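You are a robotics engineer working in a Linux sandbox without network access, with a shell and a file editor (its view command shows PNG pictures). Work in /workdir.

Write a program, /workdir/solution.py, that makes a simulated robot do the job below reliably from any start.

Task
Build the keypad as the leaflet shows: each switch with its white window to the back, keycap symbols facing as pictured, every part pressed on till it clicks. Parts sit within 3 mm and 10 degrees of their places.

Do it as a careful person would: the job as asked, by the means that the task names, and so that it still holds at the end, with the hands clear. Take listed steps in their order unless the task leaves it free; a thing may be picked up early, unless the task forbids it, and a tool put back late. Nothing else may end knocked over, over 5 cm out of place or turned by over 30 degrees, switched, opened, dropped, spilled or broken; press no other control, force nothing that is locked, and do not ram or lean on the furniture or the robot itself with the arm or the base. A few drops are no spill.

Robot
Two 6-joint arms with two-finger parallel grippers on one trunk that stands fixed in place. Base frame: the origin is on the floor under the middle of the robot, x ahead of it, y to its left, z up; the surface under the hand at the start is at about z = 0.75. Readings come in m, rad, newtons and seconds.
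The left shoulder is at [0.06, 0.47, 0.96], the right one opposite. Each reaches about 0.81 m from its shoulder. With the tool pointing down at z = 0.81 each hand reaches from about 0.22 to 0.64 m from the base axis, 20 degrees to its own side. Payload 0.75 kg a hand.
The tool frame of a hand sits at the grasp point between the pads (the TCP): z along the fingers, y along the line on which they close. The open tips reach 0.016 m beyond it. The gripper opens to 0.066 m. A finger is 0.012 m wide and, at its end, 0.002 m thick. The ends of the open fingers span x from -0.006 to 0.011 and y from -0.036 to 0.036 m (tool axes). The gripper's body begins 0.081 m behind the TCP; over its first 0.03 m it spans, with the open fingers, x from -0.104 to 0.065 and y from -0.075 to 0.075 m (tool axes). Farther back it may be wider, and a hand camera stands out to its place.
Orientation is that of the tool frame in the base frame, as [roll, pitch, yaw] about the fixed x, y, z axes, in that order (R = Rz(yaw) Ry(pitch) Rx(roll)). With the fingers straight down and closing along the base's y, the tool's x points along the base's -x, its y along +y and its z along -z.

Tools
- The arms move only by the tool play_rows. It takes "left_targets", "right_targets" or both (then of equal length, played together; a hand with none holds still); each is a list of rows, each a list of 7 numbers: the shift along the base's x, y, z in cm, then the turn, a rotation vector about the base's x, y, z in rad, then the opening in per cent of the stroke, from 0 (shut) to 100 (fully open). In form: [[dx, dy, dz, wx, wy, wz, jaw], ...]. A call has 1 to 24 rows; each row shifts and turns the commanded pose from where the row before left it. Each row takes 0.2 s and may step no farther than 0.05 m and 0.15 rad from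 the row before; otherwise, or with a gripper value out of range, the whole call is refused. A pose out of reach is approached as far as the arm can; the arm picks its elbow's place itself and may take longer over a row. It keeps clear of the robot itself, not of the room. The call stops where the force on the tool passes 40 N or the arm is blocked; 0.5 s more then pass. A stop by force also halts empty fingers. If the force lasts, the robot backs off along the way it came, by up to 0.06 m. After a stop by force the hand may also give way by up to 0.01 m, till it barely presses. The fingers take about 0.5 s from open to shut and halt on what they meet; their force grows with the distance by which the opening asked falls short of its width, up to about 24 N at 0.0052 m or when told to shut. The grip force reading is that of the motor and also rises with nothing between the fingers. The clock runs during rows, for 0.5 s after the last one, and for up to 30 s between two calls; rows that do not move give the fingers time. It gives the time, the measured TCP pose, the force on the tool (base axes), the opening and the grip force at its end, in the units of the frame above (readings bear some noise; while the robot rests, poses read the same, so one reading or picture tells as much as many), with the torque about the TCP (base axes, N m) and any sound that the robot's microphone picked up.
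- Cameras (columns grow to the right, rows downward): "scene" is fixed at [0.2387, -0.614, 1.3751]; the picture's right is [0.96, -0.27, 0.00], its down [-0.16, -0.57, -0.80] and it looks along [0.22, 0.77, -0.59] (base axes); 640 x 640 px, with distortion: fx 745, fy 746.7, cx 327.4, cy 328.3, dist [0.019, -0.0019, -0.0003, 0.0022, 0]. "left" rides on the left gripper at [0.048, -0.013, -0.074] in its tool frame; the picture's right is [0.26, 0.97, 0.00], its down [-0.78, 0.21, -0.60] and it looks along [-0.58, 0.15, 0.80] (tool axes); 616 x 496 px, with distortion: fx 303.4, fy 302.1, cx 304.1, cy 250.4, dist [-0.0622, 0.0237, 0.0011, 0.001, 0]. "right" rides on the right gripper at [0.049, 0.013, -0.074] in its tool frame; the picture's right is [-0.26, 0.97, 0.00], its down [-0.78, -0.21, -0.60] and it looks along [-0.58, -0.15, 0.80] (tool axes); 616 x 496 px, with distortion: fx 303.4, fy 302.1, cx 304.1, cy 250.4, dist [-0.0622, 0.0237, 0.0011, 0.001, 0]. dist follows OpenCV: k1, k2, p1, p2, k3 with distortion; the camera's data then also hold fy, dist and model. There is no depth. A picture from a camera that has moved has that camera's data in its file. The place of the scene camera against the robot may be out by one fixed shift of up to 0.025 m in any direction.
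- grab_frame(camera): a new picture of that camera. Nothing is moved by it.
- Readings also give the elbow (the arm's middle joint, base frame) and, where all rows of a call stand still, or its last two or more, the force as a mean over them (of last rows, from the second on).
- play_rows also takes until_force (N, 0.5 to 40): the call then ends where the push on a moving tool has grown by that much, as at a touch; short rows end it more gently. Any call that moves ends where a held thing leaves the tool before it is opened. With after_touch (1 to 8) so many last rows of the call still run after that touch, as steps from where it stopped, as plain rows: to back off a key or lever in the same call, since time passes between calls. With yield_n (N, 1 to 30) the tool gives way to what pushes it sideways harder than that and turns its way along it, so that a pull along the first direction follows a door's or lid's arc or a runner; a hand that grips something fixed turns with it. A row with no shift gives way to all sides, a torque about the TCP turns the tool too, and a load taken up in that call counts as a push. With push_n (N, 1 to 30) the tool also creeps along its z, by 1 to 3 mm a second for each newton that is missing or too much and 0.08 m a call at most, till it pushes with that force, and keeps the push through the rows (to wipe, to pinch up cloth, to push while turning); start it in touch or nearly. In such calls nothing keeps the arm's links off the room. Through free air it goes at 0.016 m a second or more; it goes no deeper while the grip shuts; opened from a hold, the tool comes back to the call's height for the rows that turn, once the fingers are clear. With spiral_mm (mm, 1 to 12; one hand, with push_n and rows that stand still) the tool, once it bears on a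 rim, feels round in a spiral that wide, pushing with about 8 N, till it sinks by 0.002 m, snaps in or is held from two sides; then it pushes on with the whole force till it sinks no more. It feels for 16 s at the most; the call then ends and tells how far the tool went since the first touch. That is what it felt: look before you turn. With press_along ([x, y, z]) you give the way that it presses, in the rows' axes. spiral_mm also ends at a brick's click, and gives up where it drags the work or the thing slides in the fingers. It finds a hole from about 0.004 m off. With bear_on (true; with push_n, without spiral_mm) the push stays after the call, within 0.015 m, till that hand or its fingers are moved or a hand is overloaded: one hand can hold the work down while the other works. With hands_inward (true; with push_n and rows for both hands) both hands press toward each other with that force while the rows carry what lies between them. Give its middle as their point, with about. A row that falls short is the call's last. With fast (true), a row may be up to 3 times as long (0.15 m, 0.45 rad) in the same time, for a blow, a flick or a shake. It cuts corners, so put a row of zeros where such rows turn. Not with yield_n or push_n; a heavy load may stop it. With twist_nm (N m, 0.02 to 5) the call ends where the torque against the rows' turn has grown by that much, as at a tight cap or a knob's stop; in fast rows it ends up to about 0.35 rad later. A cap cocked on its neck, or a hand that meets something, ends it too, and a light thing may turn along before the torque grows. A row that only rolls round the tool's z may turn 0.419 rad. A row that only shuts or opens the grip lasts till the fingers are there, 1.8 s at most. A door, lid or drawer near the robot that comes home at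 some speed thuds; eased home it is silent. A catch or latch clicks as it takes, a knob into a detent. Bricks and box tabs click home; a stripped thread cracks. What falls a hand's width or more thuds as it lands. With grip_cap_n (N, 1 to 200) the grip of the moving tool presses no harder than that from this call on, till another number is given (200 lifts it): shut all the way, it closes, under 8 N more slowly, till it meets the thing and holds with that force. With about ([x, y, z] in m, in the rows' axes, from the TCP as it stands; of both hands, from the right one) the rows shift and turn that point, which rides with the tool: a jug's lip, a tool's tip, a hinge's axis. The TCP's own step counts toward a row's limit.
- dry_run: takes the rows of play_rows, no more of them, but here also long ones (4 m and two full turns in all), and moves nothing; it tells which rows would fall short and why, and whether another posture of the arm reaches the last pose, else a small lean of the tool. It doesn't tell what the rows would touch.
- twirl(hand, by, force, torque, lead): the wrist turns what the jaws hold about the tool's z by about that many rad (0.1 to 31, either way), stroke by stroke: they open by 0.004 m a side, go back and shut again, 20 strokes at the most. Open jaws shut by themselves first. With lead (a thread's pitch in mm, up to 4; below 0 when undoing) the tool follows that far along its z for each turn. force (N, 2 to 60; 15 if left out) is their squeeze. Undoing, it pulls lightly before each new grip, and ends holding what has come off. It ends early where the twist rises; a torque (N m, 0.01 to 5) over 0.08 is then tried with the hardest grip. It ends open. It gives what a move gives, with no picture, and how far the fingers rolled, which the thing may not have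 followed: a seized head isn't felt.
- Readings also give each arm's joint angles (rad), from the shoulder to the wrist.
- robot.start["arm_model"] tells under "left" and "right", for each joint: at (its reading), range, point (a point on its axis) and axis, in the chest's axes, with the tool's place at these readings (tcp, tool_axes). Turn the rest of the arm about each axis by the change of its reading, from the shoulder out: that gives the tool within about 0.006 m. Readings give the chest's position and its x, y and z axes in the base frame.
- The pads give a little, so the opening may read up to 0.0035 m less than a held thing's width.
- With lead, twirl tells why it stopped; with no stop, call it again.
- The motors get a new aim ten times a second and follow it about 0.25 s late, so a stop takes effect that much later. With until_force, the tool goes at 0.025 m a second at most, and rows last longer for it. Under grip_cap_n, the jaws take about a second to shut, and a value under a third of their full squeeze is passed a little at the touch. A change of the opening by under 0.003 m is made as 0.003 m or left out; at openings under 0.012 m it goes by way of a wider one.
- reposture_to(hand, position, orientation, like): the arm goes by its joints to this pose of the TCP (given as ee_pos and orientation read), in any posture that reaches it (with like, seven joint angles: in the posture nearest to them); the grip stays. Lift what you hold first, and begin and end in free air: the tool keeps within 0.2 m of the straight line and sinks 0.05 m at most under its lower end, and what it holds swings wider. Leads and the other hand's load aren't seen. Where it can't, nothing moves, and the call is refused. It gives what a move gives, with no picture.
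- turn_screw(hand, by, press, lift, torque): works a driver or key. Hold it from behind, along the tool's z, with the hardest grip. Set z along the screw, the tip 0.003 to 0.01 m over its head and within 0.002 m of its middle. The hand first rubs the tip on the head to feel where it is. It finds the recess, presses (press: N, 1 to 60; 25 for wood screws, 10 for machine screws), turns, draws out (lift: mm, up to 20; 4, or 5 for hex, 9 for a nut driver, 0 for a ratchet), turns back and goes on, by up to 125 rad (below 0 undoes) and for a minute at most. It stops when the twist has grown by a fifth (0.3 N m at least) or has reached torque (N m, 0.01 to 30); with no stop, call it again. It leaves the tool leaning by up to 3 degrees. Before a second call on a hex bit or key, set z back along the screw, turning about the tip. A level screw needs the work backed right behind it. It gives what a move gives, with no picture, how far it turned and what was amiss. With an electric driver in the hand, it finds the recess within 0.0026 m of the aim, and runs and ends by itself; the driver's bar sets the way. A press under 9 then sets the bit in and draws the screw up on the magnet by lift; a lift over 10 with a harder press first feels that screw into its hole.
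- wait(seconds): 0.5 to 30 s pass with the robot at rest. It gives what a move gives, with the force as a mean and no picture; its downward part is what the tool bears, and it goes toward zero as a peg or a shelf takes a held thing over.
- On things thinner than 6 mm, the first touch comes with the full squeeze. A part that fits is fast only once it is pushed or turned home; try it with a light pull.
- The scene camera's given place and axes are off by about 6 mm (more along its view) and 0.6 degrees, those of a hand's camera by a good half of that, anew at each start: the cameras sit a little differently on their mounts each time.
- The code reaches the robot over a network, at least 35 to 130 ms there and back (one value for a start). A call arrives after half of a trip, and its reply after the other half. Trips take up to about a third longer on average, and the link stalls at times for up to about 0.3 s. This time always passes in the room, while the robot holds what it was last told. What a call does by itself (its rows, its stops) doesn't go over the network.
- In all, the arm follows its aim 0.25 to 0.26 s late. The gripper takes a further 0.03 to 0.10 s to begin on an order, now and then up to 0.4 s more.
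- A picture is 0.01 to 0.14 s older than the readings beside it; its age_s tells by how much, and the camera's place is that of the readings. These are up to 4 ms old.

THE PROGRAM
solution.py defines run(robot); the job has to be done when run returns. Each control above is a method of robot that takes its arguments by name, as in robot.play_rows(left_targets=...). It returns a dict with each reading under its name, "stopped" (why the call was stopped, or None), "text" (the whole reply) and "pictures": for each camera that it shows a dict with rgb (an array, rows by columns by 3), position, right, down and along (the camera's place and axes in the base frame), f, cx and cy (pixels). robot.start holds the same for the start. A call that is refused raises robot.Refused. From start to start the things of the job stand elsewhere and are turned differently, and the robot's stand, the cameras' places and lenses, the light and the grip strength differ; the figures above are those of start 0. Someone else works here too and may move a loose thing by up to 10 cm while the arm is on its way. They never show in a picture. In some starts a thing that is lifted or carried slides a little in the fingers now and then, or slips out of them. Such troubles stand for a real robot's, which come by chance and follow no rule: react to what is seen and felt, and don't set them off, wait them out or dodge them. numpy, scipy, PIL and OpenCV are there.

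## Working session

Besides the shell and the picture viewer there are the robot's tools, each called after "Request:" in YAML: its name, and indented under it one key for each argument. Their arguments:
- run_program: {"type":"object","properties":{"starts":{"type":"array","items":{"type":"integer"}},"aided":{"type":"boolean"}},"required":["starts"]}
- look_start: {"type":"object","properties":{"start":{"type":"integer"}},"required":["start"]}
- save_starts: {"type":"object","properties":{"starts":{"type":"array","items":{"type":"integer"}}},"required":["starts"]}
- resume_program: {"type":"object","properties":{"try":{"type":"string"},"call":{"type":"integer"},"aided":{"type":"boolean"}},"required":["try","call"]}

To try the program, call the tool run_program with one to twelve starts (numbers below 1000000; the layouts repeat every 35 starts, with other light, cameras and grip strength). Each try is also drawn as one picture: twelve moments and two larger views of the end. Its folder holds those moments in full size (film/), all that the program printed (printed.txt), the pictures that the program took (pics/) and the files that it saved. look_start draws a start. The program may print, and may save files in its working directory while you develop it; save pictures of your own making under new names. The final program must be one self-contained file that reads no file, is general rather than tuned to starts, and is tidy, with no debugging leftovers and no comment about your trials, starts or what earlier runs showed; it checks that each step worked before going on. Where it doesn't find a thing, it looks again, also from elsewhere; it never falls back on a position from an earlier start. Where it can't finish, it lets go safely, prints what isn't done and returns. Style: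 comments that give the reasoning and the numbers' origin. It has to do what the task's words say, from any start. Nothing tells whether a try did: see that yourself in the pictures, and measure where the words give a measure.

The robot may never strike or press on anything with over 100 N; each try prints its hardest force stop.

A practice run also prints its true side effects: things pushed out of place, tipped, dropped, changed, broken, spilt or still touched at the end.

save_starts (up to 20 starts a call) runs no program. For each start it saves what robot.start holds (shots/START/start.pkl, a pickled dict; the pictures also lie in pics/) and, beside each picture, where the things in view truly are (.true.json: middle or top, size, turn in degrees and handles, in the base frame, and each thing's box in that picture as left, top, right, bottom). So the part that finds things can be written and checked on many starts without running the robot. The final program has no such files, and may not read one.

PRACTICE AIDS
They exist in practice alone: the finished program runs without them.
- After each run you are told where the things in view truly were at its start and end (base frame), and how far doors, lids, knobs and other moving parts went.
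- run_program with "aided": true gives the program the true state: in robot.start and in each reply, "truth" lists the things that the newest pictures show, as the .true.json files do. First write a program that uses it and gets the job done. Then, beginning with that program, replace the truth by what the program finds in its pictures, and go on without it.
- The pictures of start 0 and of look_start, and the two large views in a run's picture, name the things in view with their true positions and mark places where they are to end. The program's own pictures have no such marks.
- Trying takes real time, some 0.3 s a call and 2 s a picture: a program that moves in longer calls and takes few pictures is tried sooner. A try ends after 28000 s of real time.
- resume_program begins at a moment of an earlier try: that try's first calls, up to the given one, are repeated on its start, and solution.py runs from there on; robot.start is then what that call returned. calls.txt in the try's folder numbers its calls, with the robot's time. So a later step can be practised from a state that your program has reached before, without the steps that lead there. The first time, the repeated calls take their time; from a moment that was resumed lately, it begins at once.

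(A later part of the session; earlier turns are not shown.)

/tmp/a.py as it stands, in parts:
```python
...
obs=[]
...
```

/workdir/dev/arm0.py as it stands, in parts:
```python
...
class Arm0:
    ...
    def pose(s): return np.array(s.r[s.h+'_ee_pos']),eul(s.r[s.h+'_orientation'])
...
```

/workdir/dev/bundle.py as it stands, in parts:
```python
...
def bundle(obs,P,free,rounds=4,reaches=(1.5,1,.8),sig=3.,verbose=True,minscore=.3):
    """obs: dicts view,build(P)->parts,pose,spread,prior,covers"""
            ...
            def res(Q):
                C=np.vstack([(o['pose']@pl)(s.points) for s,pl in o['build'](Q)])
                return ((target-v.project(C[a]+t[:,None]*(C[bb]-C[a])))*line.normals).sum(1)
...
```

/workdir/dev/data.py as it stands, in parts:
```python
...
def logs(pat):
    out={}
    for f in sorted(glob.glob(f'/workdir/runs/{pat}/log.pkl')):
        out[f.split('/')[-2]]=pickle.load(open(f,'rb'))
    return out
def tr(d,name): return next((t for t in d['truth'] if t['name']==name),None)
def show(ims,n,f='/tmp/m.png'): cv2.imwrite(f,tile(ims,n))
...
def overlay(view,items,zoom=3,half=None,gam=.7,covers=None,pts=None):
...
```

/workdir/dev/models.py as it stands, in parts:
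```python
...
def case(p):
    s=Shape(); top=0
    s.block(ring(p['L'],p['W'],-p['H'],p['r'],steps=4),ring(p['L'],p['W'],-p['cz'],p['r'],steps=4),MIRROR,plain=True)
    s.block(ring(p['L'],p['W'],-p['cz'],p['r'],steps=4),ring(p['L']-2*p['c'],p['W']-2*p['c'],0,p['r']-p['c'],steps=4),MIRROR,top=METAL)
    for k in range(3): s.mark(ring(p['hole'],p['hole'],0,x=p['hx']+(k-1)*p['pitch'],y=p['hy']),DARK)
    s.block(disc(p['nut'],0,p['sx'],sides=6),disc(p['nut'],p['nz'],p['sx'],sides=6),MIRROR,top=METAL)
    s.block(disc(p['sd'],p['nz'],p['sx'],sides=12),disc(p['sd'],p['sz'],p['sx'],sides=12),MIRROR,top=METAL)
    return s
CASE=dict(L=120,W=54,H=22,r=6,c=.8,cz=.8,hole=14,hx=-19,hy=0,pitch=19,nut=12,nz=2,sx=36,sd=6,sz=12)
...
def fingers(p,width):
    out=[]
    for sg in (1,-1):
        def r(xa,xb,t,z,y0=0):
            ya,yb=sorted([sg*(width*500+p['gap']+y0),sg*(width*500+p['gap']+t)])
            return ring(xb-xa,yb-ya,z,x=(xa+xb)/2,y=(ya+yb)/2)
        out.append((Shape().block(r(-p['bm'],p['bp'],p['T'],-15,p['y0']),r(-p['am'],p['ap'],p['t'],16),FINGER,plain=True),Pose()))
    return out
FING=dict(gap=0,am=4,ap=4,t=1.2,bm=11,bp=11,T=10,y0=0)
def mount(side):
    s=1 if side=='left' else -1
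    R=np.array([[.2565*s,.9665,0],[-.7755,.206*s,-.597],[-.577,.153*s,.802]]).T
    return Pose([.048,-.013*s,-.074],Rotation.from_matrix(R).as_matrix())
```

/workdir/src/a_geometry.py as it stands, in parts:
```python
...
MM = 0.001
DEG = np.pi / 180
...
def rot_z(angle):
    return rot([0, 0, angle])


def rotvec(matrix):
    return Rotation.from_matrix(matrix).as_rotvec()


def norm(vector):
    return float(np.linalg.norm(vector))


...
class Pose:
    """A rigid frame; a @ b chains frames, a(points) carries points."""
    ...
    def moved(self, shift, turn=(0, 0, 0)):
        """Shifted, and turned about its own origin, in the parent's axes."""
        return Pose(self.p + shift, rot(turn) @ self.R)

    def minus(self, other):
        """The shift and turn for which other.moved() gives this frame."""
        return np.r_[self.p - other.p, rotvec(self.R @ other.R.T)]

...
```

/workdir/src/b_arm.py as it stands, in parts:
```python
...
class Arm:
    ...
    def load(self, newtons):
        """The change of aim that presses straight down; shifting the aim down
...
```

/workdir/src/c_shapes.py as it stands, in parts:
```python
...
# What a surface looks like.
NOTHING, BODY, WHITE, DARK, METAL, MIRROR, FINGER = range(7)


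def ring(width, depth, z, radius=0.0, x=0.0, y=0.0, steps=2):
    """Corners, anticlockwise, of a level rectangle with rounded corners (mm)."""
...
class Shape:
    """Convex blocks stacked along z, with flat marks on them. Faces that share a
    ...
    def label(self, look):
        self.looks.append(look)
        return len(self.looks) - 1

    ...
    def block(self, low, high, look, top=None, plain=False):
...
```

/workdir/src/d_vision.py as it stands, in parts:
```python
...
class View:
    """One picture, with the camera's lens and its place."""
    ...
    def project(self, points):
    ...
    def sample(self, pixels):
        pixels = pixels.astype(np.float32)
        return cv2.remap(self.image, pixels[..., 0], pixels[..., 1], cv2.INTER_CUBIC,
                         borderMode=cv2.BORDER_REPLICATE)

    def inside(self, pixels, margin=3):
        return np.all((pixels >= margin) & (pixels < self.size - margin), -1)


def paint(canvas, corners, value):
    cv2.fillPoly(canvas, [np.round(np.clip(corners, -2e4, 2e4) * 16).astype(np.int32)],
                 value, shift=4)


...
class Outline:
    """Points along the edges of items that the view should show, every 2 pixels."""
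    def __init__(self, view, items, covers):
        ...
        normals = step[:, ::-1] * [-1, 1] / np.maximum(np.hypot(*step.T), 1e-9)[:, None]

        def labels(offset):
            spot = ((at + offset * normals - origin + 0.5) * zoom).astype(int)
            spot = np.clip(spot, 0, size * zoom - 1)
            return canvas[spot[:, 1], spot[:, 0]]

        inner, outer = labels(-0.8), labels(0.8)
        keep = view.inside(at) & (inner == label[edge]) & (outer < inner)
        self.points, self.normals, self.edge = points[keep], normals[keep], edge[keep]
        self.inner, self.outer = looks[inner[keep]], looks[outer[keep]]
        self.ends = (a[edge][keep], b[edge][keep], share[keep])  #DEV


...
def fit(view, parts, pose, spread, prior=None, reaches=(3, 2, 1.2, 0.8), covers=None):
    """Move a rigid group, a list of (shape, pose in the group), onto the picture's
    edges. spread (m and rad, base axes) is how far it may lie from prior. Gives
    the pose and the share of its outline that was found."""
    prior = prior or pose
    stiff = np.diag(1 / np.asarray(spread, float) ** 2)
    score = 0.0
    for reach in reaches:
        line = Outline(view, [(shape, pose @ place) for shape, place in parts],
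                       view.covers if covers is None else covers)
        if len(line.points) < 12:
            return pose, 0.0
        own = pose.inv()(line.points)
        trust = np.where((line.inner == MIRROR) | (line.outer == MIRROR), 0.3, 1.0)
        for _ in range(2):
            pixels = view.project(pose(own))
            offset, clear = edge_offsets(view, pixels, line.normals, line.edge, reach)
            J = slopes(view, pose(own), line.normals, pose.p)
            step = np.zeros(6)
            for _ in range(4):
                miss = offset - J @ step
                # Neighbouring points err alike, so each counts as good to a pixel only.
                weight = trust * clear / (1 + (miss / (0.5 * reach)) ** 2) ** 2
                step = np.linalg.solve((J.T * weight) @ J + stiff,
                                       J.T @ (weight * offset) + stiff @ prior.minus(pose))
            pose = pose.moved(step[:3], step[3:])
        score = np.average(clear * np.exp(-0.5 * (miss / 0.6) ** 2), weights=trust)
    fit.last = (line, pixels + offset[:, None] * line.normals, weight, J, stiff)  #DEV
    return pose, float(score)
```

```bash
cd /workdir && cat >> /tmp/a.py <<'E'
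show([overlay(o['view'],[(s,o['pose']) for s,_ in o['build'](P)],2,190,covers=o['covers'])[200:560] for o in obs[:4]+obs[10:12]],2)
for s,L in logs('011_*').items():
    d=[d for d in L if d['cam']=='left'][0]; print(s,d['f'],d['fy'],d['cx'],d['cy'],d['dist'],d['rgb'].shape)
E
python /tmp/a.py | tail -12
```

```text
011_start11 303.4 302.1 304.1 250.4 [-0.1  0.   0.   0.   0. ] (496, 616, 3)
011_start18 303.4 302.1 304.1 250.4 [-0.1  0.   0.   0.   0. ] (496, 616, 3)
011_start21 303.4 302.1 304.1 250.4 [-0.1  0.   0.   0.   0. ] (496, 616, 3)
011_start22 303.4 302.1 304.1 250.4 [-0.1  0.   0.   0.   0. ] (496, 616, 3)
011_start25 303.4 302.1 304.1 250.4 [-0.1  0.   0.   0.   0. ] (496, 616, 3)
011_start27 303.4 302.1 304.1 250.4 [-0.1  0.   0.   0.   0. ] (496, 616, 3)
011_start32 303.4 302.1 304.1 250.4 [-0.1  0.   0.   0.   0. ] (496, 616, 3)
011_start34 303.4 302.1 304.1 250.4 [-0.1  0.   0.   0.   0. ] (496, 616, 3)
011_start35 303.4 302.1 304.1 250.4 [-0.1  0.   0.   0.   0. ] (496, 616, 3)
011_start36 303.4 302.1 304.1 250.4 [-0.1  0.   0.   0.   0. ] (496, 616, 3)
011_start8 303.4 302.1 304.1 250.4 [-0.1  0.   0.   0.   0. ] (496, 616, 3)
011_start9 303.4 302.1 304.1 250.4 [-0.1  0.   0.   0.   0. ] (496, 616, 3)
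```

View /tmp/m.png

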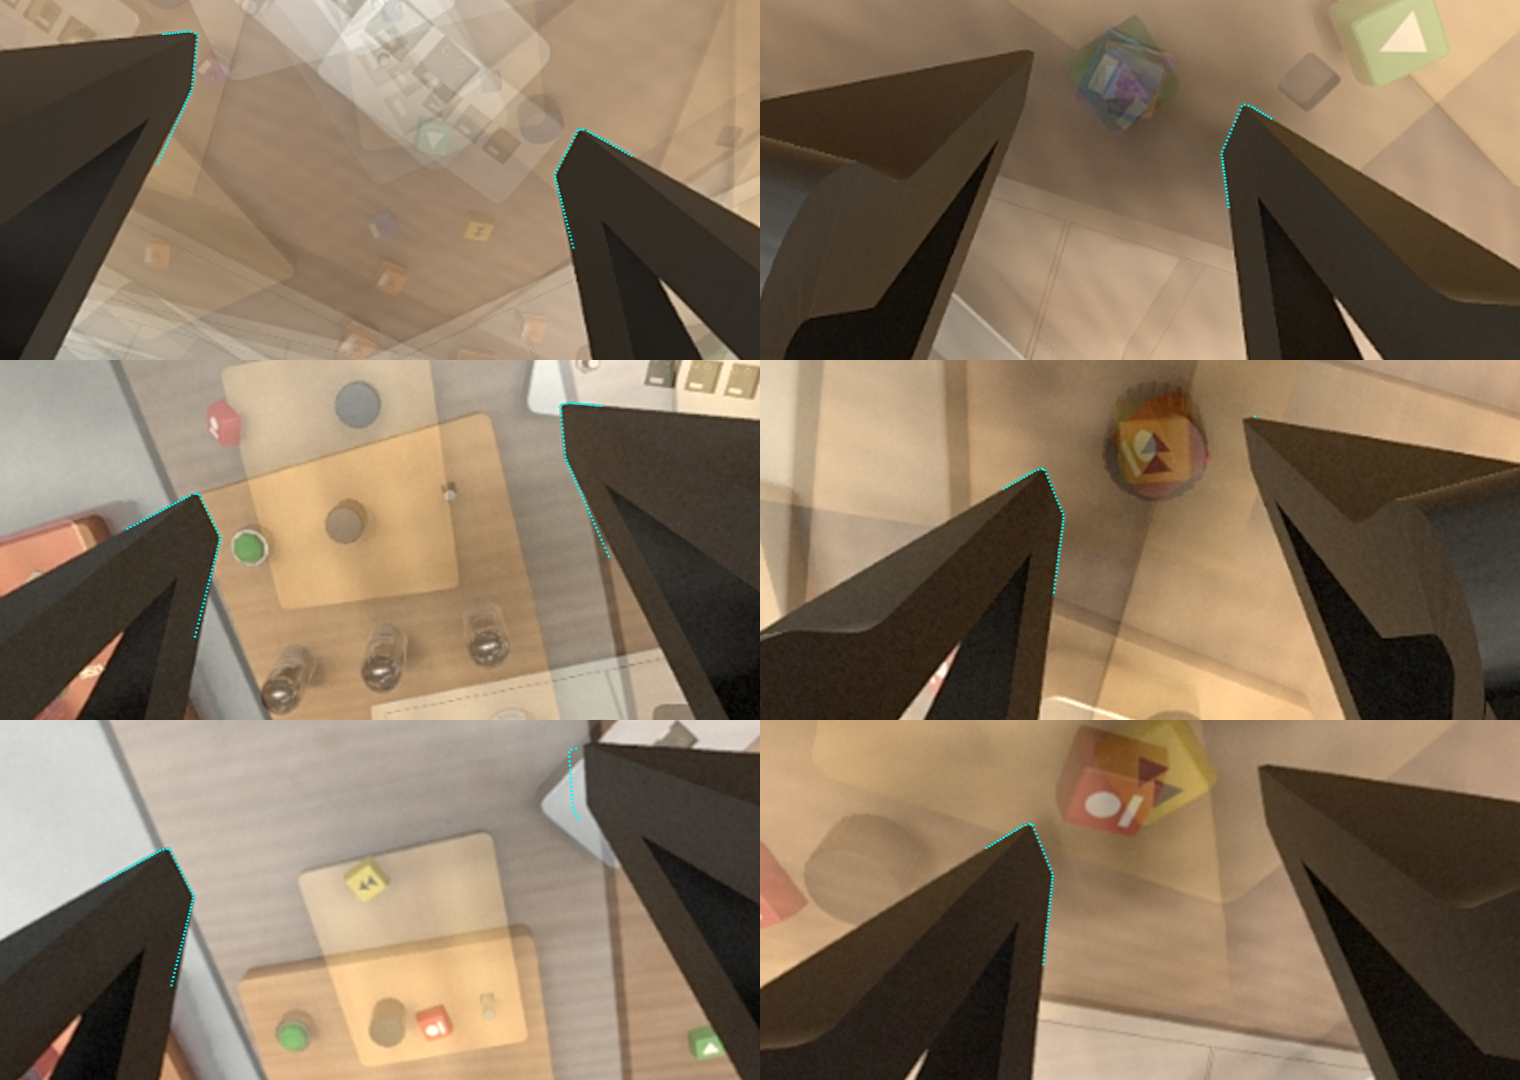

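```bash
cd /workdir && python - <<'E'
import re
s=open('src/c_shapes.py').read()
s=s.replace("""NOTHING, BODY, WHITE, DARK, METAL, MIRROR, FINGER = range(7)
""","""NOTHING, BODY, WHITE, DARK, METAL, MIRROR, VAGUE = range(7)
# How far the edges of each can be trusted.
TRUST = np.array([1, 1, 1, 1, 1, 0.3, 0])
""")
open('src/c_shapes.py','w').write(s)
s=open('src/d_vision.py').read()
s=s.replace("""        keep = view.inside(at) & (inner == label[edge]) & (outer < inner)
""","""        keep = view.inside(at) & (inner == label[edge]) & (outer < inner)
        keep[keep] = TRUST[looks[inner[keep]]] * TRUST[looks[outer[keep]]] > 0
""")
s=s.replace("np.where((line.inner == MIRROR) | (line.outer == MIRROR), 0.3, 1.0)","np.minimum(TRUST[line.inner], TRUST[line.outer])")
open('src/d_vision.py','w').write(s)
s=open('dev/models.py').read()
s=s.replace("""out.append((Shape().block(r(-p['bm'],p['bp'],p['T'],-15,p['y0']),r(-p['am'],p['ap'],p['t'],16),FINGER,plain=True),Pose()))""",
"""a,b=r(-p['am'],p['ap'],p['t'],16),r(-p['bm'],p['bp'],p['T'],-15,p['y0'])
        out.append((Shape().block(b,a,DARK,plain=True).block(b+(b-a)*.2,b,VAGUE,plain=True),Pose()))""")
open('dev/models.py','w').write(s)
E
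cat > /tmp/a.py <<'E'
import sys; sys.path.insert(0,'/workdir/dev')
from bundle import *
from models import *
obs=[]
P=dict(FING,am=5,ap=5,bm=9.4,bp=11.6,T=13.9,t=1.46)
def coarse(v,parts):
    line=Outline(v,parts,[])
    g=np.arange(-12,12.1,1)*MM
    S=np.array(list(itertools.product(g,g[3:-3],g)))+[.002,0,0]
    U=v.project(line.points[::3]+S[:,None]); n=line.normals[::3]
    grey=np.log(v.image.mean(2)+10)
    f=lambda U: cv2.remap(grey,U[...,0].astype('f'),U[...,1].astype('f'),cv2.INTER_LINEAR)
    sc=np.clip(f(U+2.5*n)-f(U-2.5*n),-.5,.5).mean(1)
    return Pose(S[sc.argmax()])
for s,L in logs('011_*').items():
  for cam in ('left','right'):
    for w in (66,36):
      S=[d for d in L if d['cam']==cam and abs(d['width']*1000-w)<3]
      if len(S)<2: continue
      d=dict(S[0]); d['rgb']=np.mean([x['rgb'] for x in S],0); v=View(d); v.pose=mount(cam)
      wd=np.mean([x['width'] for x in S])
      o=dict(view=v,build=lambda P,wd=wd:fingers(P,wd),prior=Pose([.002,0,0]),spread=[.004]*3+[.006]*3,tag=(s[4:],cam,w))
      o['pose']=coarse(v,o['build'](P)); obs.append(o)
P=bundle(obs,P,['gap','ap','t','bm','bp','T','y0'],rounds=8,reaches=(3,1.5,1),minscore=.1)
for a,b in zip(obs,obs[1:]):
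    if a['tag'][:2]==b['tag'][:2]: print(a['tag'][:2],a['pose'].p*1000,(b['pose'].p-a['pose'].p)*1000,rotvec(a['pose'].R)/DEG,round(a['score'],2),round(b['score'],2))
print(np.mean([o['pose'].p for o in obs],0)*1000,np.std([o['pose'].p for o in obs],0)*1000)
show([overlay(o['view'],[(s,o['pose']) for s,_ in o['build'](P)],2,190)[150:560] for o in obs[:4]],2)
E
python /tmp/a.py
```

```text
score 0.80 n 44/44 rms 0.14 gap=-0.09 ap=4.96 t=1.56 bm=11.42 bp=11.33 T=14.70 y0=0.96
score 0.82 n 44/44 rms 0.15 gap=-0.06 ap=4.98 t=1.59 bm=13.70 bp=11.28 T=14.96 y0=2.04
score 0.90 n 44/44 rms 0.13 gap=-0.03 ap=4.98 t=1.64 bm=15.45 bp=11.17 T=15.29 y0=2.81
score 0.97 n 44/44 rms 0.10 gap=-0.03 ap=4.96 t=1.68 bm=15.93 bp=11.12 T=15.39 y0=3.02
score 0.97 n 44/44 rms 0.09 gap=-0.02 ap=4.95 t=1.69 bm=16.01 bp=11.13 T=15.39 y0=3.05
score 0.97 n 44/44 rms 0.09 gap=-0.02 ap=4.95 t=1.70 bm=16.03 bp=11.13 T=15.38 y0=3.06
score 0.97 n 44/44 rms 0.09 gap=-0.02 ap=4.95 t=1.70 bm=16.03 bp=11.13 T=15.39 y0=3.06
score 0.97 n 44/44 rms 0.09 gap=-0.02 ap=4.95 t=1.70 bm=16.03 bp=11.13 T=15.39 y0=3.06
sd gap=0.11 ap=0.06 t=0.08 bm=0.14 bp=0.12 T=0.28 y0=0.06
('start11', 'left') [2.  1.7 2.1] [-0.2  0.   0.4] [-0.2 -0.3  0.2] 0.99 0.95
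('start11', 'right') [ 1.5 -1.8  8.9] [-0.1 -0.   0.3] [ 0.  -0.1  0.3] 0.98 0.98
('start18', 'left') [1.6 2.1 2.3] [ 0. -0.  0.] [-0.1 -0.1  0.2] 0.97 0.94
('start18', 'right') [ 0.3 -2.1  0.7] [-0.   0.   0.1] [ 0.1  0.1 -0.2] 0.99 0.98
('start21', 'left') [-0.4 -0.8  3.7] [-0.   0.   0.1] [ 0.2  0.2 -0. ] 0.98 0.97
('start21', 'right') [ 5.4  3.  -3.2] [0. 0. 0.] [ 0.1  0.1 -0.2] 0.98 0.97
('start22', 'left') [ 2.  -1.  -1.9] [ 0.1 -0.1 -0.2] [ 0.4  0.  -0.1] 0.98 0.98
('start22', 'right') [ 2.4 -2.9  3.8] [ 0.1  0.1 -0.2] [ 0.2 -0.2 -0.2] 0.98 0.96
('start25', 'left') [5.4 1.5 0.1] [ 0. -0. -0.] [0.  0.5 0.1] 0.98 0.94
('start25', 'right') [ 4.9  0.7 -0.7] [ 0.1  0.  -0.2] [ 0.2  0.3 -0.1] 0.98 0.97
('start27', 'left') [ 2.7 -2.2  2.6] [ 0. -0.  0.] [ 0.3  0.2 -0.3] 0.98 0.95
('start27', 'right') [ 0.8 -1.2  0.4] [ 0.1  0.1 -0.2] [ 0.  -0.2 -0.1] 0.97 0.91
('start32', 'left') [-1.  -2.   3.2] [-0.1 -0.   0.3] [ 0.1 -0.2  0.2] 0.98 0.96
('start32', 'right') [ 4.1  1.2 -1.4] [-0.1 -0.   0.3] [ 0.2  0.3 -0.1] 0.98 0.98
('start34', 'left') [-1.3 -1.9  5.4] [-0. -0. -0.] [0.3 0.2 0.2] 0.97 0.97
('start35', 'left') [ 0.5 -4.3  2.6] [-0.   0.   0.1] [ 0.2 -0.   0.1] 0.98 0.96
('start35', 'right') [11.1  0.9 -4.2] [-0.1 -0.   0.2] [-0.2  0.  -0.1] 0.97 0.97
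('start36', 'left') [ 1.2  1.9 -3. ] [-0.2  0.   0.4] [-0.2 -0.3  0.2] 0.99 0.97
('start36', 'right') [ 5.1  1.1 -2.5] [-0.2 -0.   0.4] [-0.3  0.1  0.1] 0.98 0.96
('start8', 'left') [ 3.2 -1.3  5.4] [ 0.1 -0.1 -0.3] [ 0.1 -0.1  0.1] 0.98 0.92
('start8', 'right') [ 1.2  0.3 -0.6] [ 0.2  0.1 -0.3] [0.1 0.1 0.1] 0.99 0.96
('start9', 'left') [ 7.7 -1.  -6.2] [-0. -0.  0.] [-0.  -0.2  0.1] 0.98 0.97
[ 2.7 -0.4  0.8] [2.9 1.9 3.5]
```

```bash
cd /workdir && cat > src/e_hand.py <<'E'
from d_vision import *  #DEV
# ------------------------------------------------------- the camera's mount

# The hand's frame has the tool's axes, with its origin between the very ends of
# the fingers. A finger is a wedge; these are its corners at the end and 31 mm
# behind it (mm from the gripping face), fitted to pictures of both hands.
FINGER_END = np.array([[5, 1.7, 0], [-5, 1.7, 0], [-5, 0, 0], [5, 0, 0]], float)
FINGER_BACK = np.array([[11.1, 15.4, -31], [-16, 15.4, -31], [-16, 3, -31], [11.1, 3, -31]])
TIPS_IN_TOOL = Pose([0.0025, 0, 0.016])


def finger_section(side, width, back):
    """The corners of the finger on that side (+1, -1), back mm behind its end."""
    corners = FINGER_END + (FINGER_BACK - FINGER_END) * back / 31 + [0, width / 2 / MM, 0]
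    return (corners * [1, side, 1])[::side]


def finger_shapes(width):
    return [(Shape().block(finger_section(side, width, 31), finger_section(side, width, 0),
                           DARK, plain=True)
             .block(finger_section(side, width, 37), finger_section(side, width, 31),
                    VAGUE, plain=True), Pose()) for side in (1, -1)]


def finger_covers(view, hand, width):
    """The outlines of both fingers in the picture, run on to beyond its edge."""
    covers = []
    for side in (1, -1):
        corners = np.vstack([finger_section(side, width, back) for back in (0, 20, 40, 55)])
        pixels = np.vstack([view.project(hand(corners * MM)),
                            view.project(hand(np.array([0, side * width / 2, -0.02])))
                            + [side * 900, 700]])
        covers.append(cv2.convexHull(pixels.astype(np.float32))[:, 0])
    return covers


def find_fingers(view, hand, width):
    """Where the hand is against its camera, which sits up to a centimetre off on
    its mount: the shift with the most dark inside and light outside, then edges."""
    shapes = finger_shapes(width)
    line = Outline(view, [(shape, hand) for shape, _ in shapes], [])
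    steps = np.arange(-13, 14) * MM
    shifts = np.array(list(itertools.product(steps, steps[4:-4], steps))) @ hand.R.T
    pixels = view.project(line.points[::3] + shifts[:, None])
    outside, inside = (np.log(view.sample(pixels + k * line.normals[::3]).mean(2).clip(0) + 10)
                       for k in (2.5, -2.5))
    best = np.clip(outside - inside, -0.5, 0.5).mean(1).argmax()
    return fit(view, shapes, hand.moved(shifts[best]), [5 * MM] * 3 + [0.3 * DEG] * 3,
               hand, (3, 1.5, 1), [])
E
cat >> src/d_vision.py <<'E'


class Plan:
    """A square of a level plane as the view shows it, rows along x and columns along y."""

    def __init__(self, view, centre, half, cell):
        self.cell = cell
        self.corner = np.asarray(centre) - [half, half, 0]
        steps = np.arange(int(2 * half / cell) + 1)
        self.points = self.place(np.stack(np.meshgrid(steps, steps, indexing="ij"), -1))
        pixels = view.project(self.points).astype(np.float32)
        free = np.ones(view.rgb.shape[:2], np.uint8)
        for cover in view.covers:
            paint(free, cover, 0)
        free = cv2.erode(free, np.ones((7, 7)), borderValue=0)
        ahead = (self.points - view.pose.p) @ view.pose.R[:, 2] > 0.02
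        self.seen = ahead & (cv2.remap(free, pixels[..., 0], pixels[..., 1], cv2.INTER_NEAREST) > 0)
        blur = 0.4 * cell * view.focal[0] / norm(view.pose.p - centre)
        self.image = cv2.remap(cv2.GaussianBlur(view.image, (0, 0), blur),
                               pixels[..., 0], pixels[..., 1], cv2.INTER_LINEAR)

    def place(self, cells):
        cells = np.asarray(cells)
        return self.corner + np.concatenate([cells, 0 * cells[..., :1]], -1) * self.cell
E
cat > dev/findcase0.py <<'E'
from e_hand import *
def case_candidates(view,centre,half,count=4):
    cell=1.5*MM
    plan=Plan(view,centre,half,cell)
    im=np.log(plan.image+12)
    gx=cv2.Sobel(im,-1,0,1,ksize=3)/8; gy=cv2.Sobel(im,-1,1,0,ksize=3)/8
    xx,yy,xy=(gx*gx).sum(2),(gy*gy).sum(2),(gx*gy).sum(2)
    e=xx+yy+.05**2
    F=[cv2.GaussianBlur((f/e*plan.seen).astype('f'),(0,0),1.3) for f in (xx-yy,2*xy)]
    pts=[]
    for r,w in [(ring(119,53,0),1)]+[(ring(14,14,0,x=x),2.5) for x in (-38,-19,0)]:
        for a,b in zip(r,np.roll(r,1,0)):
            n=int(norm(a-b)); t=(np.arange(n)+.5)/n
            pts+= [(*(a+k*(b-a))[:2],w*(1 if a[0]==b[0] else -1)) for k in t]
    pts=np.array(pts); out=[]
    for yaw in np.arange(0,360,5)*DEG:
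        c=np.round(pts[:,:2]@rot_z(yaw)[:2,:2].T*MM/cell).astype(int)+46
        K=np.zeros((93,93),'f'); np.add.at(K,(c[:,0],c[:,1]),pts[:,2]); K/=np.abs(pts[:,2]).sum()
        out.append(cv2.filter2D(F[0]*np.cos(2*yaw).astype('f')+F[1]*np.sin(2*yaw).astype('f'),-1,K,borderType=cv2.BORDER_CONSTANT))
    out=np.array(out); res=[]
    for _ in range(count):
        k,i,j=np.unravel_index(out.argmax(),out.shape)
        res.append((out[k,i,j],Pose(plan.place([i,j]),rot_z(k*5*DEG))))
        out[np.arange(k-3,k+4)%72,max(i-6,0):i+7,max(j-6,0):j+7]=-1
    return res
E
cat > /tmp/a.py <<'E'
import sys,time; sys.path.insert(0,'/workdir/dev')
from bundle import *
from models import *
from findcase0 import *
out=[]; ims=[]
C=case(CASE)
for s,L in logs('011_*').items():
  M={}
  for d in L:
    if d['cam']=='scene': continue
    v=View(d); cam=d['cam']
    if cam not in M:
        h,sc=find_fingers(v,v.pose@mount(cam).inv()@TIPS_IN_TOOL,d['width']); M[cam]=v.pose.inv()@h
    v.covers=finger_covers(v,v.pose@M[cam],d['width'])
    t=tr(d,'keypad case')
    if d['tag']!='case' or t is None: continue
    c=np.r_[t['centre'][:2],.773]; t0=time.time()
    R=[(fit(v,[(C,Pose())],p,[.02]*3+[5*DEG]*3,reaches=(6,4,3,2,1.2,.8)),sc) for sc,p in case_candidates(v,c,.12,2)]
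    (p,sc),cs=max(R,key=lambda r:r[0][1])
    out.append(dict(s=s,d=d,pose=p,score=sc,M=M[cam],covers=v.covers))
    if len(out)%14==0:
        print(s,cam,(p.p-c)*1000,rotvec(p.R@rot_z(-t['yaw']*DEG))/DEG,round(sc,2),round(float(cs),2),round(time.time()-t0,2))
        im=overlay(v,[(C,p)],2,110); ims.append(im)
print(np.sort([round(o['score'],2) for o in out])*100)
pickle.dump(out,open('/tmp/case.pkl','wb'))
im=v.rgb[:,:,::-1].copy(); cv2.polylines(im,[c.astype('i') for c in v.covers],True,(0,255,0)); ims.append(cv2.resize(im,(440,354)))
show(ims[-6:],3)
E
python /tmp/a.py
```

```text
011_start22 left [-3.4  1.  -2.8] [-1.   1.9  1.5] 0.71 0.61 0.18
011_start32 left [ 5.2  0.9 -4.6] [ 1.   0.  -4.5] 0.68 0.57 0.19
011_start35 left [ 3.7 -0.6 -4.6] [ 1.5  1.2 -0.9] 0.71 0.61 0.17
[49. 53. 53. 54. 56. 56. 56. 57. 57. 57. 58. 58. 59. 59. 59. 60. 60. 60. 61. 62. 62. 63. 63. 63. 63. 64. 65. 66. 66. 66. 67. 67. 68. 68. 68. 69. 70. 70. 70. 71. 71. 71.
 71. 71. 71. 71. 72. 72. 72. 72. 74. 80.]
```

View /tmp/m.png

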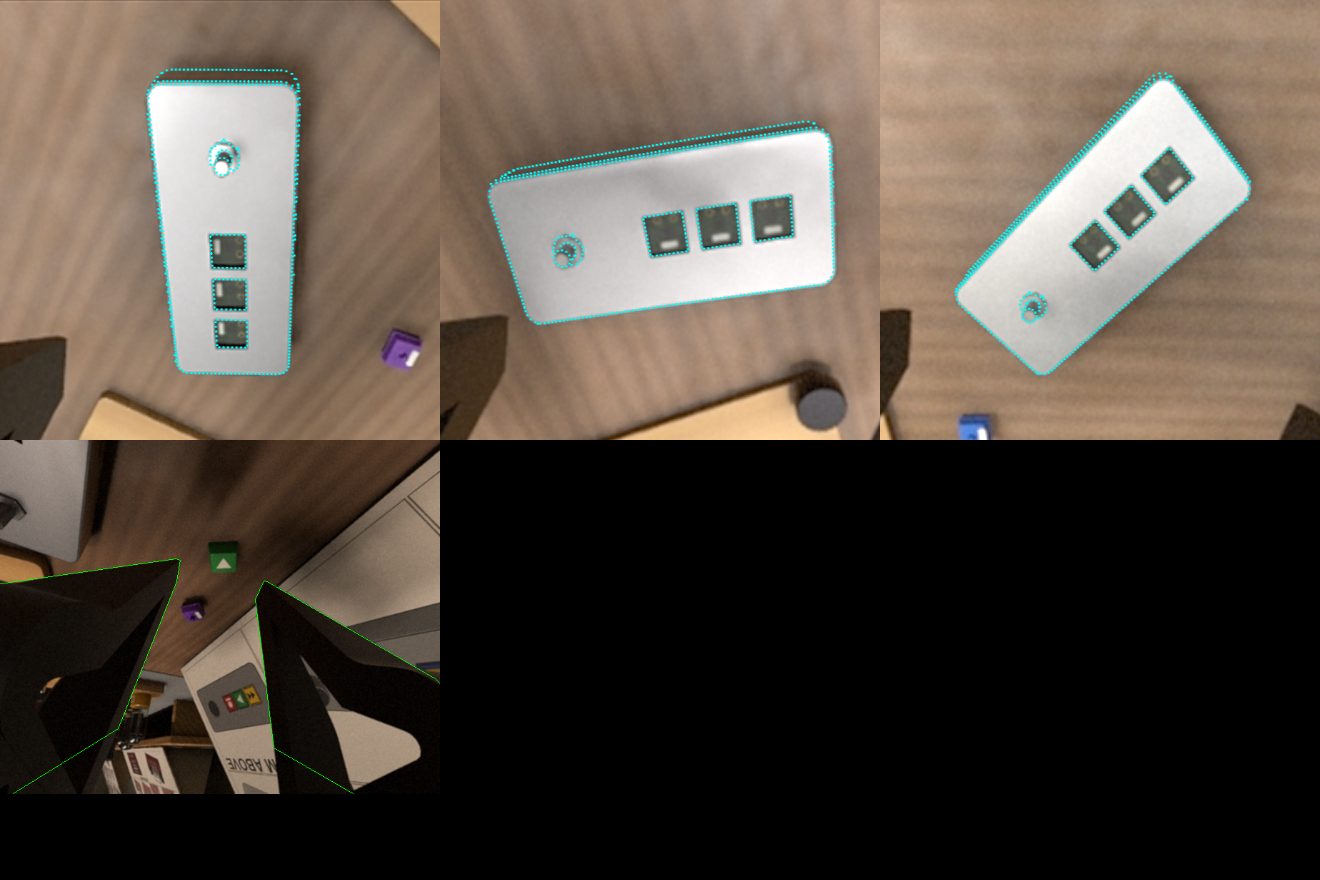

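```bash
cd /workdir && python - <<'E'
s=open('src/e_hand.py').read()
s=s.replace("""        pixels = np.vstack([view.project(hand(corners * MM)),
                            view.project(hand(np.array([0, side * width / 2, -0.02])))
                            + [side * 900, 700]])
""","""        pixels = view.project(hand(corners * MM))
        lowest = pixels[pixels[:, 1].argmax()]
        pixels = np.vstack([pixels, lowest + [side * 40, 300], lowest + [side * 900, 300]])
""")
open('src/e_hand.py','w').write(s)
E
cat > /tmp/a.py <<'E'
import sys,time; sys.path.insert(0,'/workdir/dev')
from bundle import *
from models import *
from findcase0 import *
out=pickle.load(open('/tmp/case.pkl','rb'))
print(tr(out[0]['d'],'keypad case'))
for o in out:
    o['view']=View(o['d']); o['view'].covers=o['covers']; o['build']=lambda P:[(case(P),Pose())]; o['spread']=[.02]*3+[9*DEG]*3
P=bundle(out,CASE,[k for k in CASE if k not in ('L',)],rounds=6)
for o in out:
    d=o['d']; t=tr(d,'keypad case'); true=Pose(np.r_[t['centre'][:2],.772],rot_z(t['yaw']*DEG))
    hand_read=o['view'].pose@o['M']; hand_true=true@o['pose'].inv()@hand_read
    e=hand_true.minus(hand_read); 
    print(o['s'][4:],d['cam'][0],'dp',e[:3]*1000,'base',e[3:]/DEG,'tool',hand_read.R.T@e[3:]/DEG,'q',d['q']/DEG//1,round(o['score'],2))
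for o in out: del o['view'],o['build']
pickle.dump(out,open('/tmp/case2.pkl','wb'))
E
python /tmp/a.py | sed 's/  */ /g'
```

```text
{'name': 'keypad case', 'centre': [0.379, 0.077, 0.767], 'size': [0.12, 0.054, 0.035], 'yaw': -112.0, 'tilt': 0, 'foot_top_z': [0.75, 0.785]}
score 0.64 n 52/52 rms 0.19 W=53.89 H=21.74 r=5.86 c=0.73 cz=1.13 hole=14.30 hx=-19.05 hy=0.03 pitch=19.09 nut=12.08 nz=1.90 sx=36.09 sd=6.00 sz=12.18
score 0.75 n 52/52 rms 0.18 W=53.74 H=21.67 r=5.74 c=0.65 cz=1.37 hole=14.61 hx=-19.09 hy=0.04 pitch=19.16 nut=12.18 nz=1.73 sx=36.19 sd=5.99 sz=12.35
score 0.84 n 52/52 rms 0.15 W=53.58 H=21.88 r=5.61 c=0.54 cz=1.59 hole=14.78 hx=-19.12 hy=0.04 pitch=19.21 nut=12.31 nz=1.47 sx=36.27 sd=6.04 sz=12.45
score 0.87 n 52/52 rms 0.13 W=53.44 H=22.26 r=5.50 c=0.44 cz=1.77 hole=14.85 hx=-19.14 hy=0.03 pitch=19.25 nut=12.46 nz=1.12 sx=36.34 sd=6.10 sz=12.59
score 0.89 n 52/52 rms 0.12 W=53.34 H=22.64 r=5.44 c=0.38 cz=1.88 hole=14.88 hx=-19.17 hy=0.02 pitch=19.27 nut=12.60 nz=0.85 sx=36.39 sd=6.16 sz=12.70
score 0.90 n 52/52 rms 0.11 W=53.29 H=22.90 r=5.40 c=0.35 cz=1.93 hole=14.89 hx=-19.19 hy=0.02 pitch=19.28 nut=12.70 nz=0.73 sx=36.43 sd=6.22 sz=12.80
sd W=0.06 H=0.46 r=0.10 c=0.05 cz=0.24 hole=0.02 hx=0.03 hy=0.02 pitch=0.02 nut=0.09 nz=0.16 sx=0.06 sd=0.11 sz=0.26
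start11 l dp [-7.1 -3.7 8.8] base [-4.2 2.9 1.4] tool [ 3.3 3.9 -1.4] q [51. 28. 73. 0. 78. 66.] 0.93
start11 l dp [-2.9 -4.2 10.6] base [-4.9 2.9 2. ] tool [ 5.1 3.2 -1. ] q [44. 42. 63. 8. 82. 45.] 0.96
start11 l dp [-4.3 -3.4 8.6] base [-4.3 3.4 2.2] tool [ 2.8 4.7 -2.2] q [50. 33. 77. 0. 69. 71.] 0.87
start11 l dp [-1.8 1.6 9.7] base [-4. 2.8 0.7] tool [-2.7 -4.1 -0.4] q [ 47. 39. 52. 3. 90. -112.] 0.89
start11 l dp [-7.2 -0.2 7.8] base [-4.1 2.9 1.8] tool [ 4.7 -1.8 -1.9] q [49. 35. 71. -1. 72. -7.] 0.9
start21 l dp [1.4 6.9 6.1] base [ 3.5 -2.2 -2.2] tool [-4. 0.6 2.2] q [47. 31. 65. 0. 83. 7.] 0.94
start21 l dp [-0.4 4.9 6.8] base [ 3.5 -2.6 -2.6] tool [-3.3 -1.3 3.7] q [ 56. 8. 97. -11. 60. 41.] 0.81
start21 l dp [0.5 6.1 6. ] base [ 3.7 -2.2 -2.9] tool [-4.3 0.3 2.9] q [47. 40. 68. -1. 71. 12.] 0.91
start21 l dp [-1.1 6.9 4.5] base [ 3.6 -2.9 -2.7] tool [-4.1 0.1 3.4] q [48. 21. 84. -2. 65. 9.] 0.92
start21 l dp [ 3. -0.1 5.4] base [ 3.4 -1.7 -2.9] tool [ 1.9 -3.3 2.8] q [ 49. 36. 69. 0. 73. 144.] 0.88
start22 l dp [-3.5 -0.8 2.6] base [-0. -1.2 -1.4] tool [-0. -1.1 1.4] q [51. 39. 54. 0. 86. 50.] 0.9
start22 l dp [-3.2 -2.9 2.1] base [ 0.3 -1.2 -1.6] tool [ 0.1 -1.2 1.6] q [51. 43. 59. -1. 76. 68.] 0.86
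start22 l dp [-3.3 -2.9 2.5] base [ 0.1 -0.9 -1.4] tool [ 0.5 -0.8 1.4] q [52. 41. 55. -1. 82. 89.] 0.87
start22 l dp [-0.2 0.5 2.4] base [-0.2 -1.6 -1.3] tool [-1.2 -0.7 1.5] q [ 46. 27. 72. 4. 71. -27.] 0.89
start22 l dp [-3.3 -4.4 2.1] base [-0. -0.8 -1.5] tool [ 0.7 -0.3 1.4] q [ 52. 43. 56. -1. 80. 120.] 0.87
start22 r dp [2.4 3.1 6.2] base [-0.3 -1.9 0.6] tool [-1.4 -1.4 -0.6] q [ 55. 63. 23. 0. 92. 108.] 0.9
start22 r dp [-3.8 -0.3 6.5] base [-1. -1.3 0.6] tool [ 1.5 0.1 -0.9] q [54. 39. 49. 0. 82. -2.] 0.84
start25 r dp [2. 3.4 1.7] base [-1.4 -3.7 2.5] tool [ 2.2 -3.3 -2.4] q [44. 45. 43. 0. 90. 32.] 0.9
start25 r dp [1.8 3.9 1.3] base [-1.4 -3.6 2.6] tool [ 2.7 -2.8 -2.6] q [44. 48. 45. 0. 86. 22.] 0.88
start25 r dp [0.8 3.1 1.5] base [-2. -4.1 2.9] tool [-1.5 -4.3 -2.9] q [46. 47. 49. -1. 83. 91.] 0.93
start25 r dp [-3.1 2.3 -0.9] base [-2.6 -3.9 3.7] tool [-2.9 -2.1 -4.7] q [ 41. 35. 78. 12. 55. 131.] 0.97
start25 r dp [0.1 2.7 1.5] base [-2.1 -4.2 2.5] tool [-2.8 -3.7 -2.5] q [ 46. 47. 43. 0. 88. 111.] 0.91
start27 r dp [-4.4 -3.3 4.1] base [2.2 2.6 3. ] tool [-3.3 0.3 -3. ] q [ 27. 37. 68. 0. 74. -18.] 0.83
start27 r dp [-4.6 -3.8 2.3] base [1.9 2. 2.9] tool [-3. 0.8 -2.5] q [27. 25. 86. 0. 60. -3.] 0.79
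start27 r dp [-4.7 -2.1 4.3] base [1.6 2.5 2.9] tool [-2.6 1.3 -2.9] q [27. 38. 71. 0. 70. -3.] 0.91
start27 r dp [-1.8 -5.3 0.9] base [0.1 2.3 2. ] tool [-1.9 2.1 -1.4] q [ 28. 2. 116. -4. 35. 6.] 0.7
start27 r dp [-5.1 0.7 3.5] base [1.6 2. 3.1] tool [-0.9 2.4 -3.1] q [28. 32. 75. -1. 71. 46.] 0.88
start32 l dp [-5.5 -2.8 4.6] base [ 0. -0.2 4.6] tool [ 0.1 -0.2 -4.6] q [41. 36. 61. -1. 81. 90.] 0.89
start32 l dp [-4. 0.8 5. ] base [0.8 0.7 4.5] tool [ 0.3 0.3 -4.6] q [31. 48. 50. 14. 88. 60.] 0.95
start32 l dp [-6.9 -1.9 4.5] base [ 0.1 -0.4 4.5] tool [ 0.1 -0.4 -4.5] q [41. 35. 59. 0. 84. 73.] 0.91
start32 l dp [-4. 4.5 4.3] base [-0.5 0.6 4.4] tool [-0.4 0.1 -4.5] q [38. 18. 93. 0. 52. -3.] 0.82
start32 l dp [-4.5 2.7 4.1] base [-0.1 0.2 4.6] tool [ 0.2 0.2 -4.6] q [38. 42. 64. -1. 73. 28.] 0.9
start34 l dp [-7.9 0.8 7.8] base [-0.2 -0.3 4. ] tool [ 0.2 -0.3 -4. ] q [56. 55. 29. 0. 95. 54.] 0.9
start34 l dp [-10. -2.5 4.5] base [-1. 0. 3.6] tool [ 0.1 0.4 -3.7] q [ 67. 50. 36. -15. 92. 86.] 0.87
start34 l dp [-3.7 3. 8.1] base [-1. 0.5 4. ] tool [ 1.2 -0.1 -4. ] q [55. 61. 20. 0. 98. 25.] 0.97
start34 l dp [2.9 3.7 7.7] base [-1.3 1.1 4.3] tool [ 0. -1.6 -4.3] q [ 53. 57. 33. 7. 85. -59.] 0.87
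start34 l dp [-5.3 -3.9 6.6] base [-0.4 0.9 3.9] tool [-0.5 0.9 -3.9] q [ 57. 60. 22. -1. 98. 111.] 0.88
start35 l dp [-3.1 3.9 6.3] base [-1.4 0.2 1.1] tool [ 1.4 -0.5 -1.1] q [44. 34. 66. 0. 79. 16.] 0.96
start35 l dp [-10.6 -1.1 3.4] base [-0.9 0.1 0.9] tool [ 0.3 0.6 -1.1] q [ 56. 35. 73. -19. 72. 99.] 0.85
start35 l dp [-4. 5.1 6.1] base [-1.6 0.1 1.1] tool [ 1.5 -0.5 -1.1] q [45. 30. 69. -1. 80. 22.] 0.93
start35 l dp [-2.8 -5.3 6.9] base [-2. 1.4 1. ] tool [-2.2 1.1 -0.9] q [ 48. 43. 49. -2. 90. 166.] 0.9
start35 l dp [-4.8 4.4 5.9] base [-1.5 -0.1 1. ] tool [ 1.4 -0.5 -1. ] q [45. 31. 66. 0. 82. 28.] 0.92
start36 l dp [-3.2 -6.8 -2.1] base [-0. -2.1 0.8] tool [-0.9 -1.8 -0.8] q [44. 39. 65. 0. 75. 17.] 0.87
start36 l dp [ -5.2 -14.1 -2. ] base [-1. -3.2 0.1] tool [ 2.3 -2.3 -0.8] q [ 63. 29. 67. -18. 84. 94.] 0.92
start36 l dp [-3.4 -5.4 -2.5] base [ 0.4 -2.3 0.7] tool [-2. -1.1 -0.7] q [44. 43. 63. 0. 73. -7.] 0.93
start36 l dp [ 3. -5.2 -1.1] base [-0.4 -2.6 0.5] tool [ 0.4 2.6 -0.5] q [ 49. 36. 74. -4. 64. -146.] 0.91
start36 l dp [ 2.5 -7.9 -2. ] base [-0.2 -3.4 0.7] tool [ 3. 1.5 -0.8] q [ 47. 38. 64. -1. 77. 160.] 0.92
start9 l dp [ 1.3 -11.5 -2.8] base [-2.4 -5.3 -2.2] tool [ 1. -5.7 2.3] q [35. 39. 51. 0. 88. 21.] 0.89
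start9 l dp [-4.1 -7.7 -4.4] base [-2.4 -6.6 -2.3] tool [ 6.2 -3. 2.6] q [35. 42. 47. 3. 90. 79.] 0.91
start9 l dp [ 0.8 -12.9 -3.7] base [-2.3 -5.5 -2.4] tool [-1.3 -5.8 2.4] q [35. 47. 50. 0. 82. 0.] 0.89
start9 l dp [ 3.2 -11.4 3.9] base [-0.8 -6.1 -1.4] tool [-4.2 -3.7 2.8] q [ 28. 24. 85. 10. 55. -36.] 0.84
start9 l dp [-0.7 -8. -2.7] base [-2.6 -5.4 -2.9] tool [ 5.9 -1.4 2.8] q [36. 43. 57. -1. 78. 87.] 0.88
```

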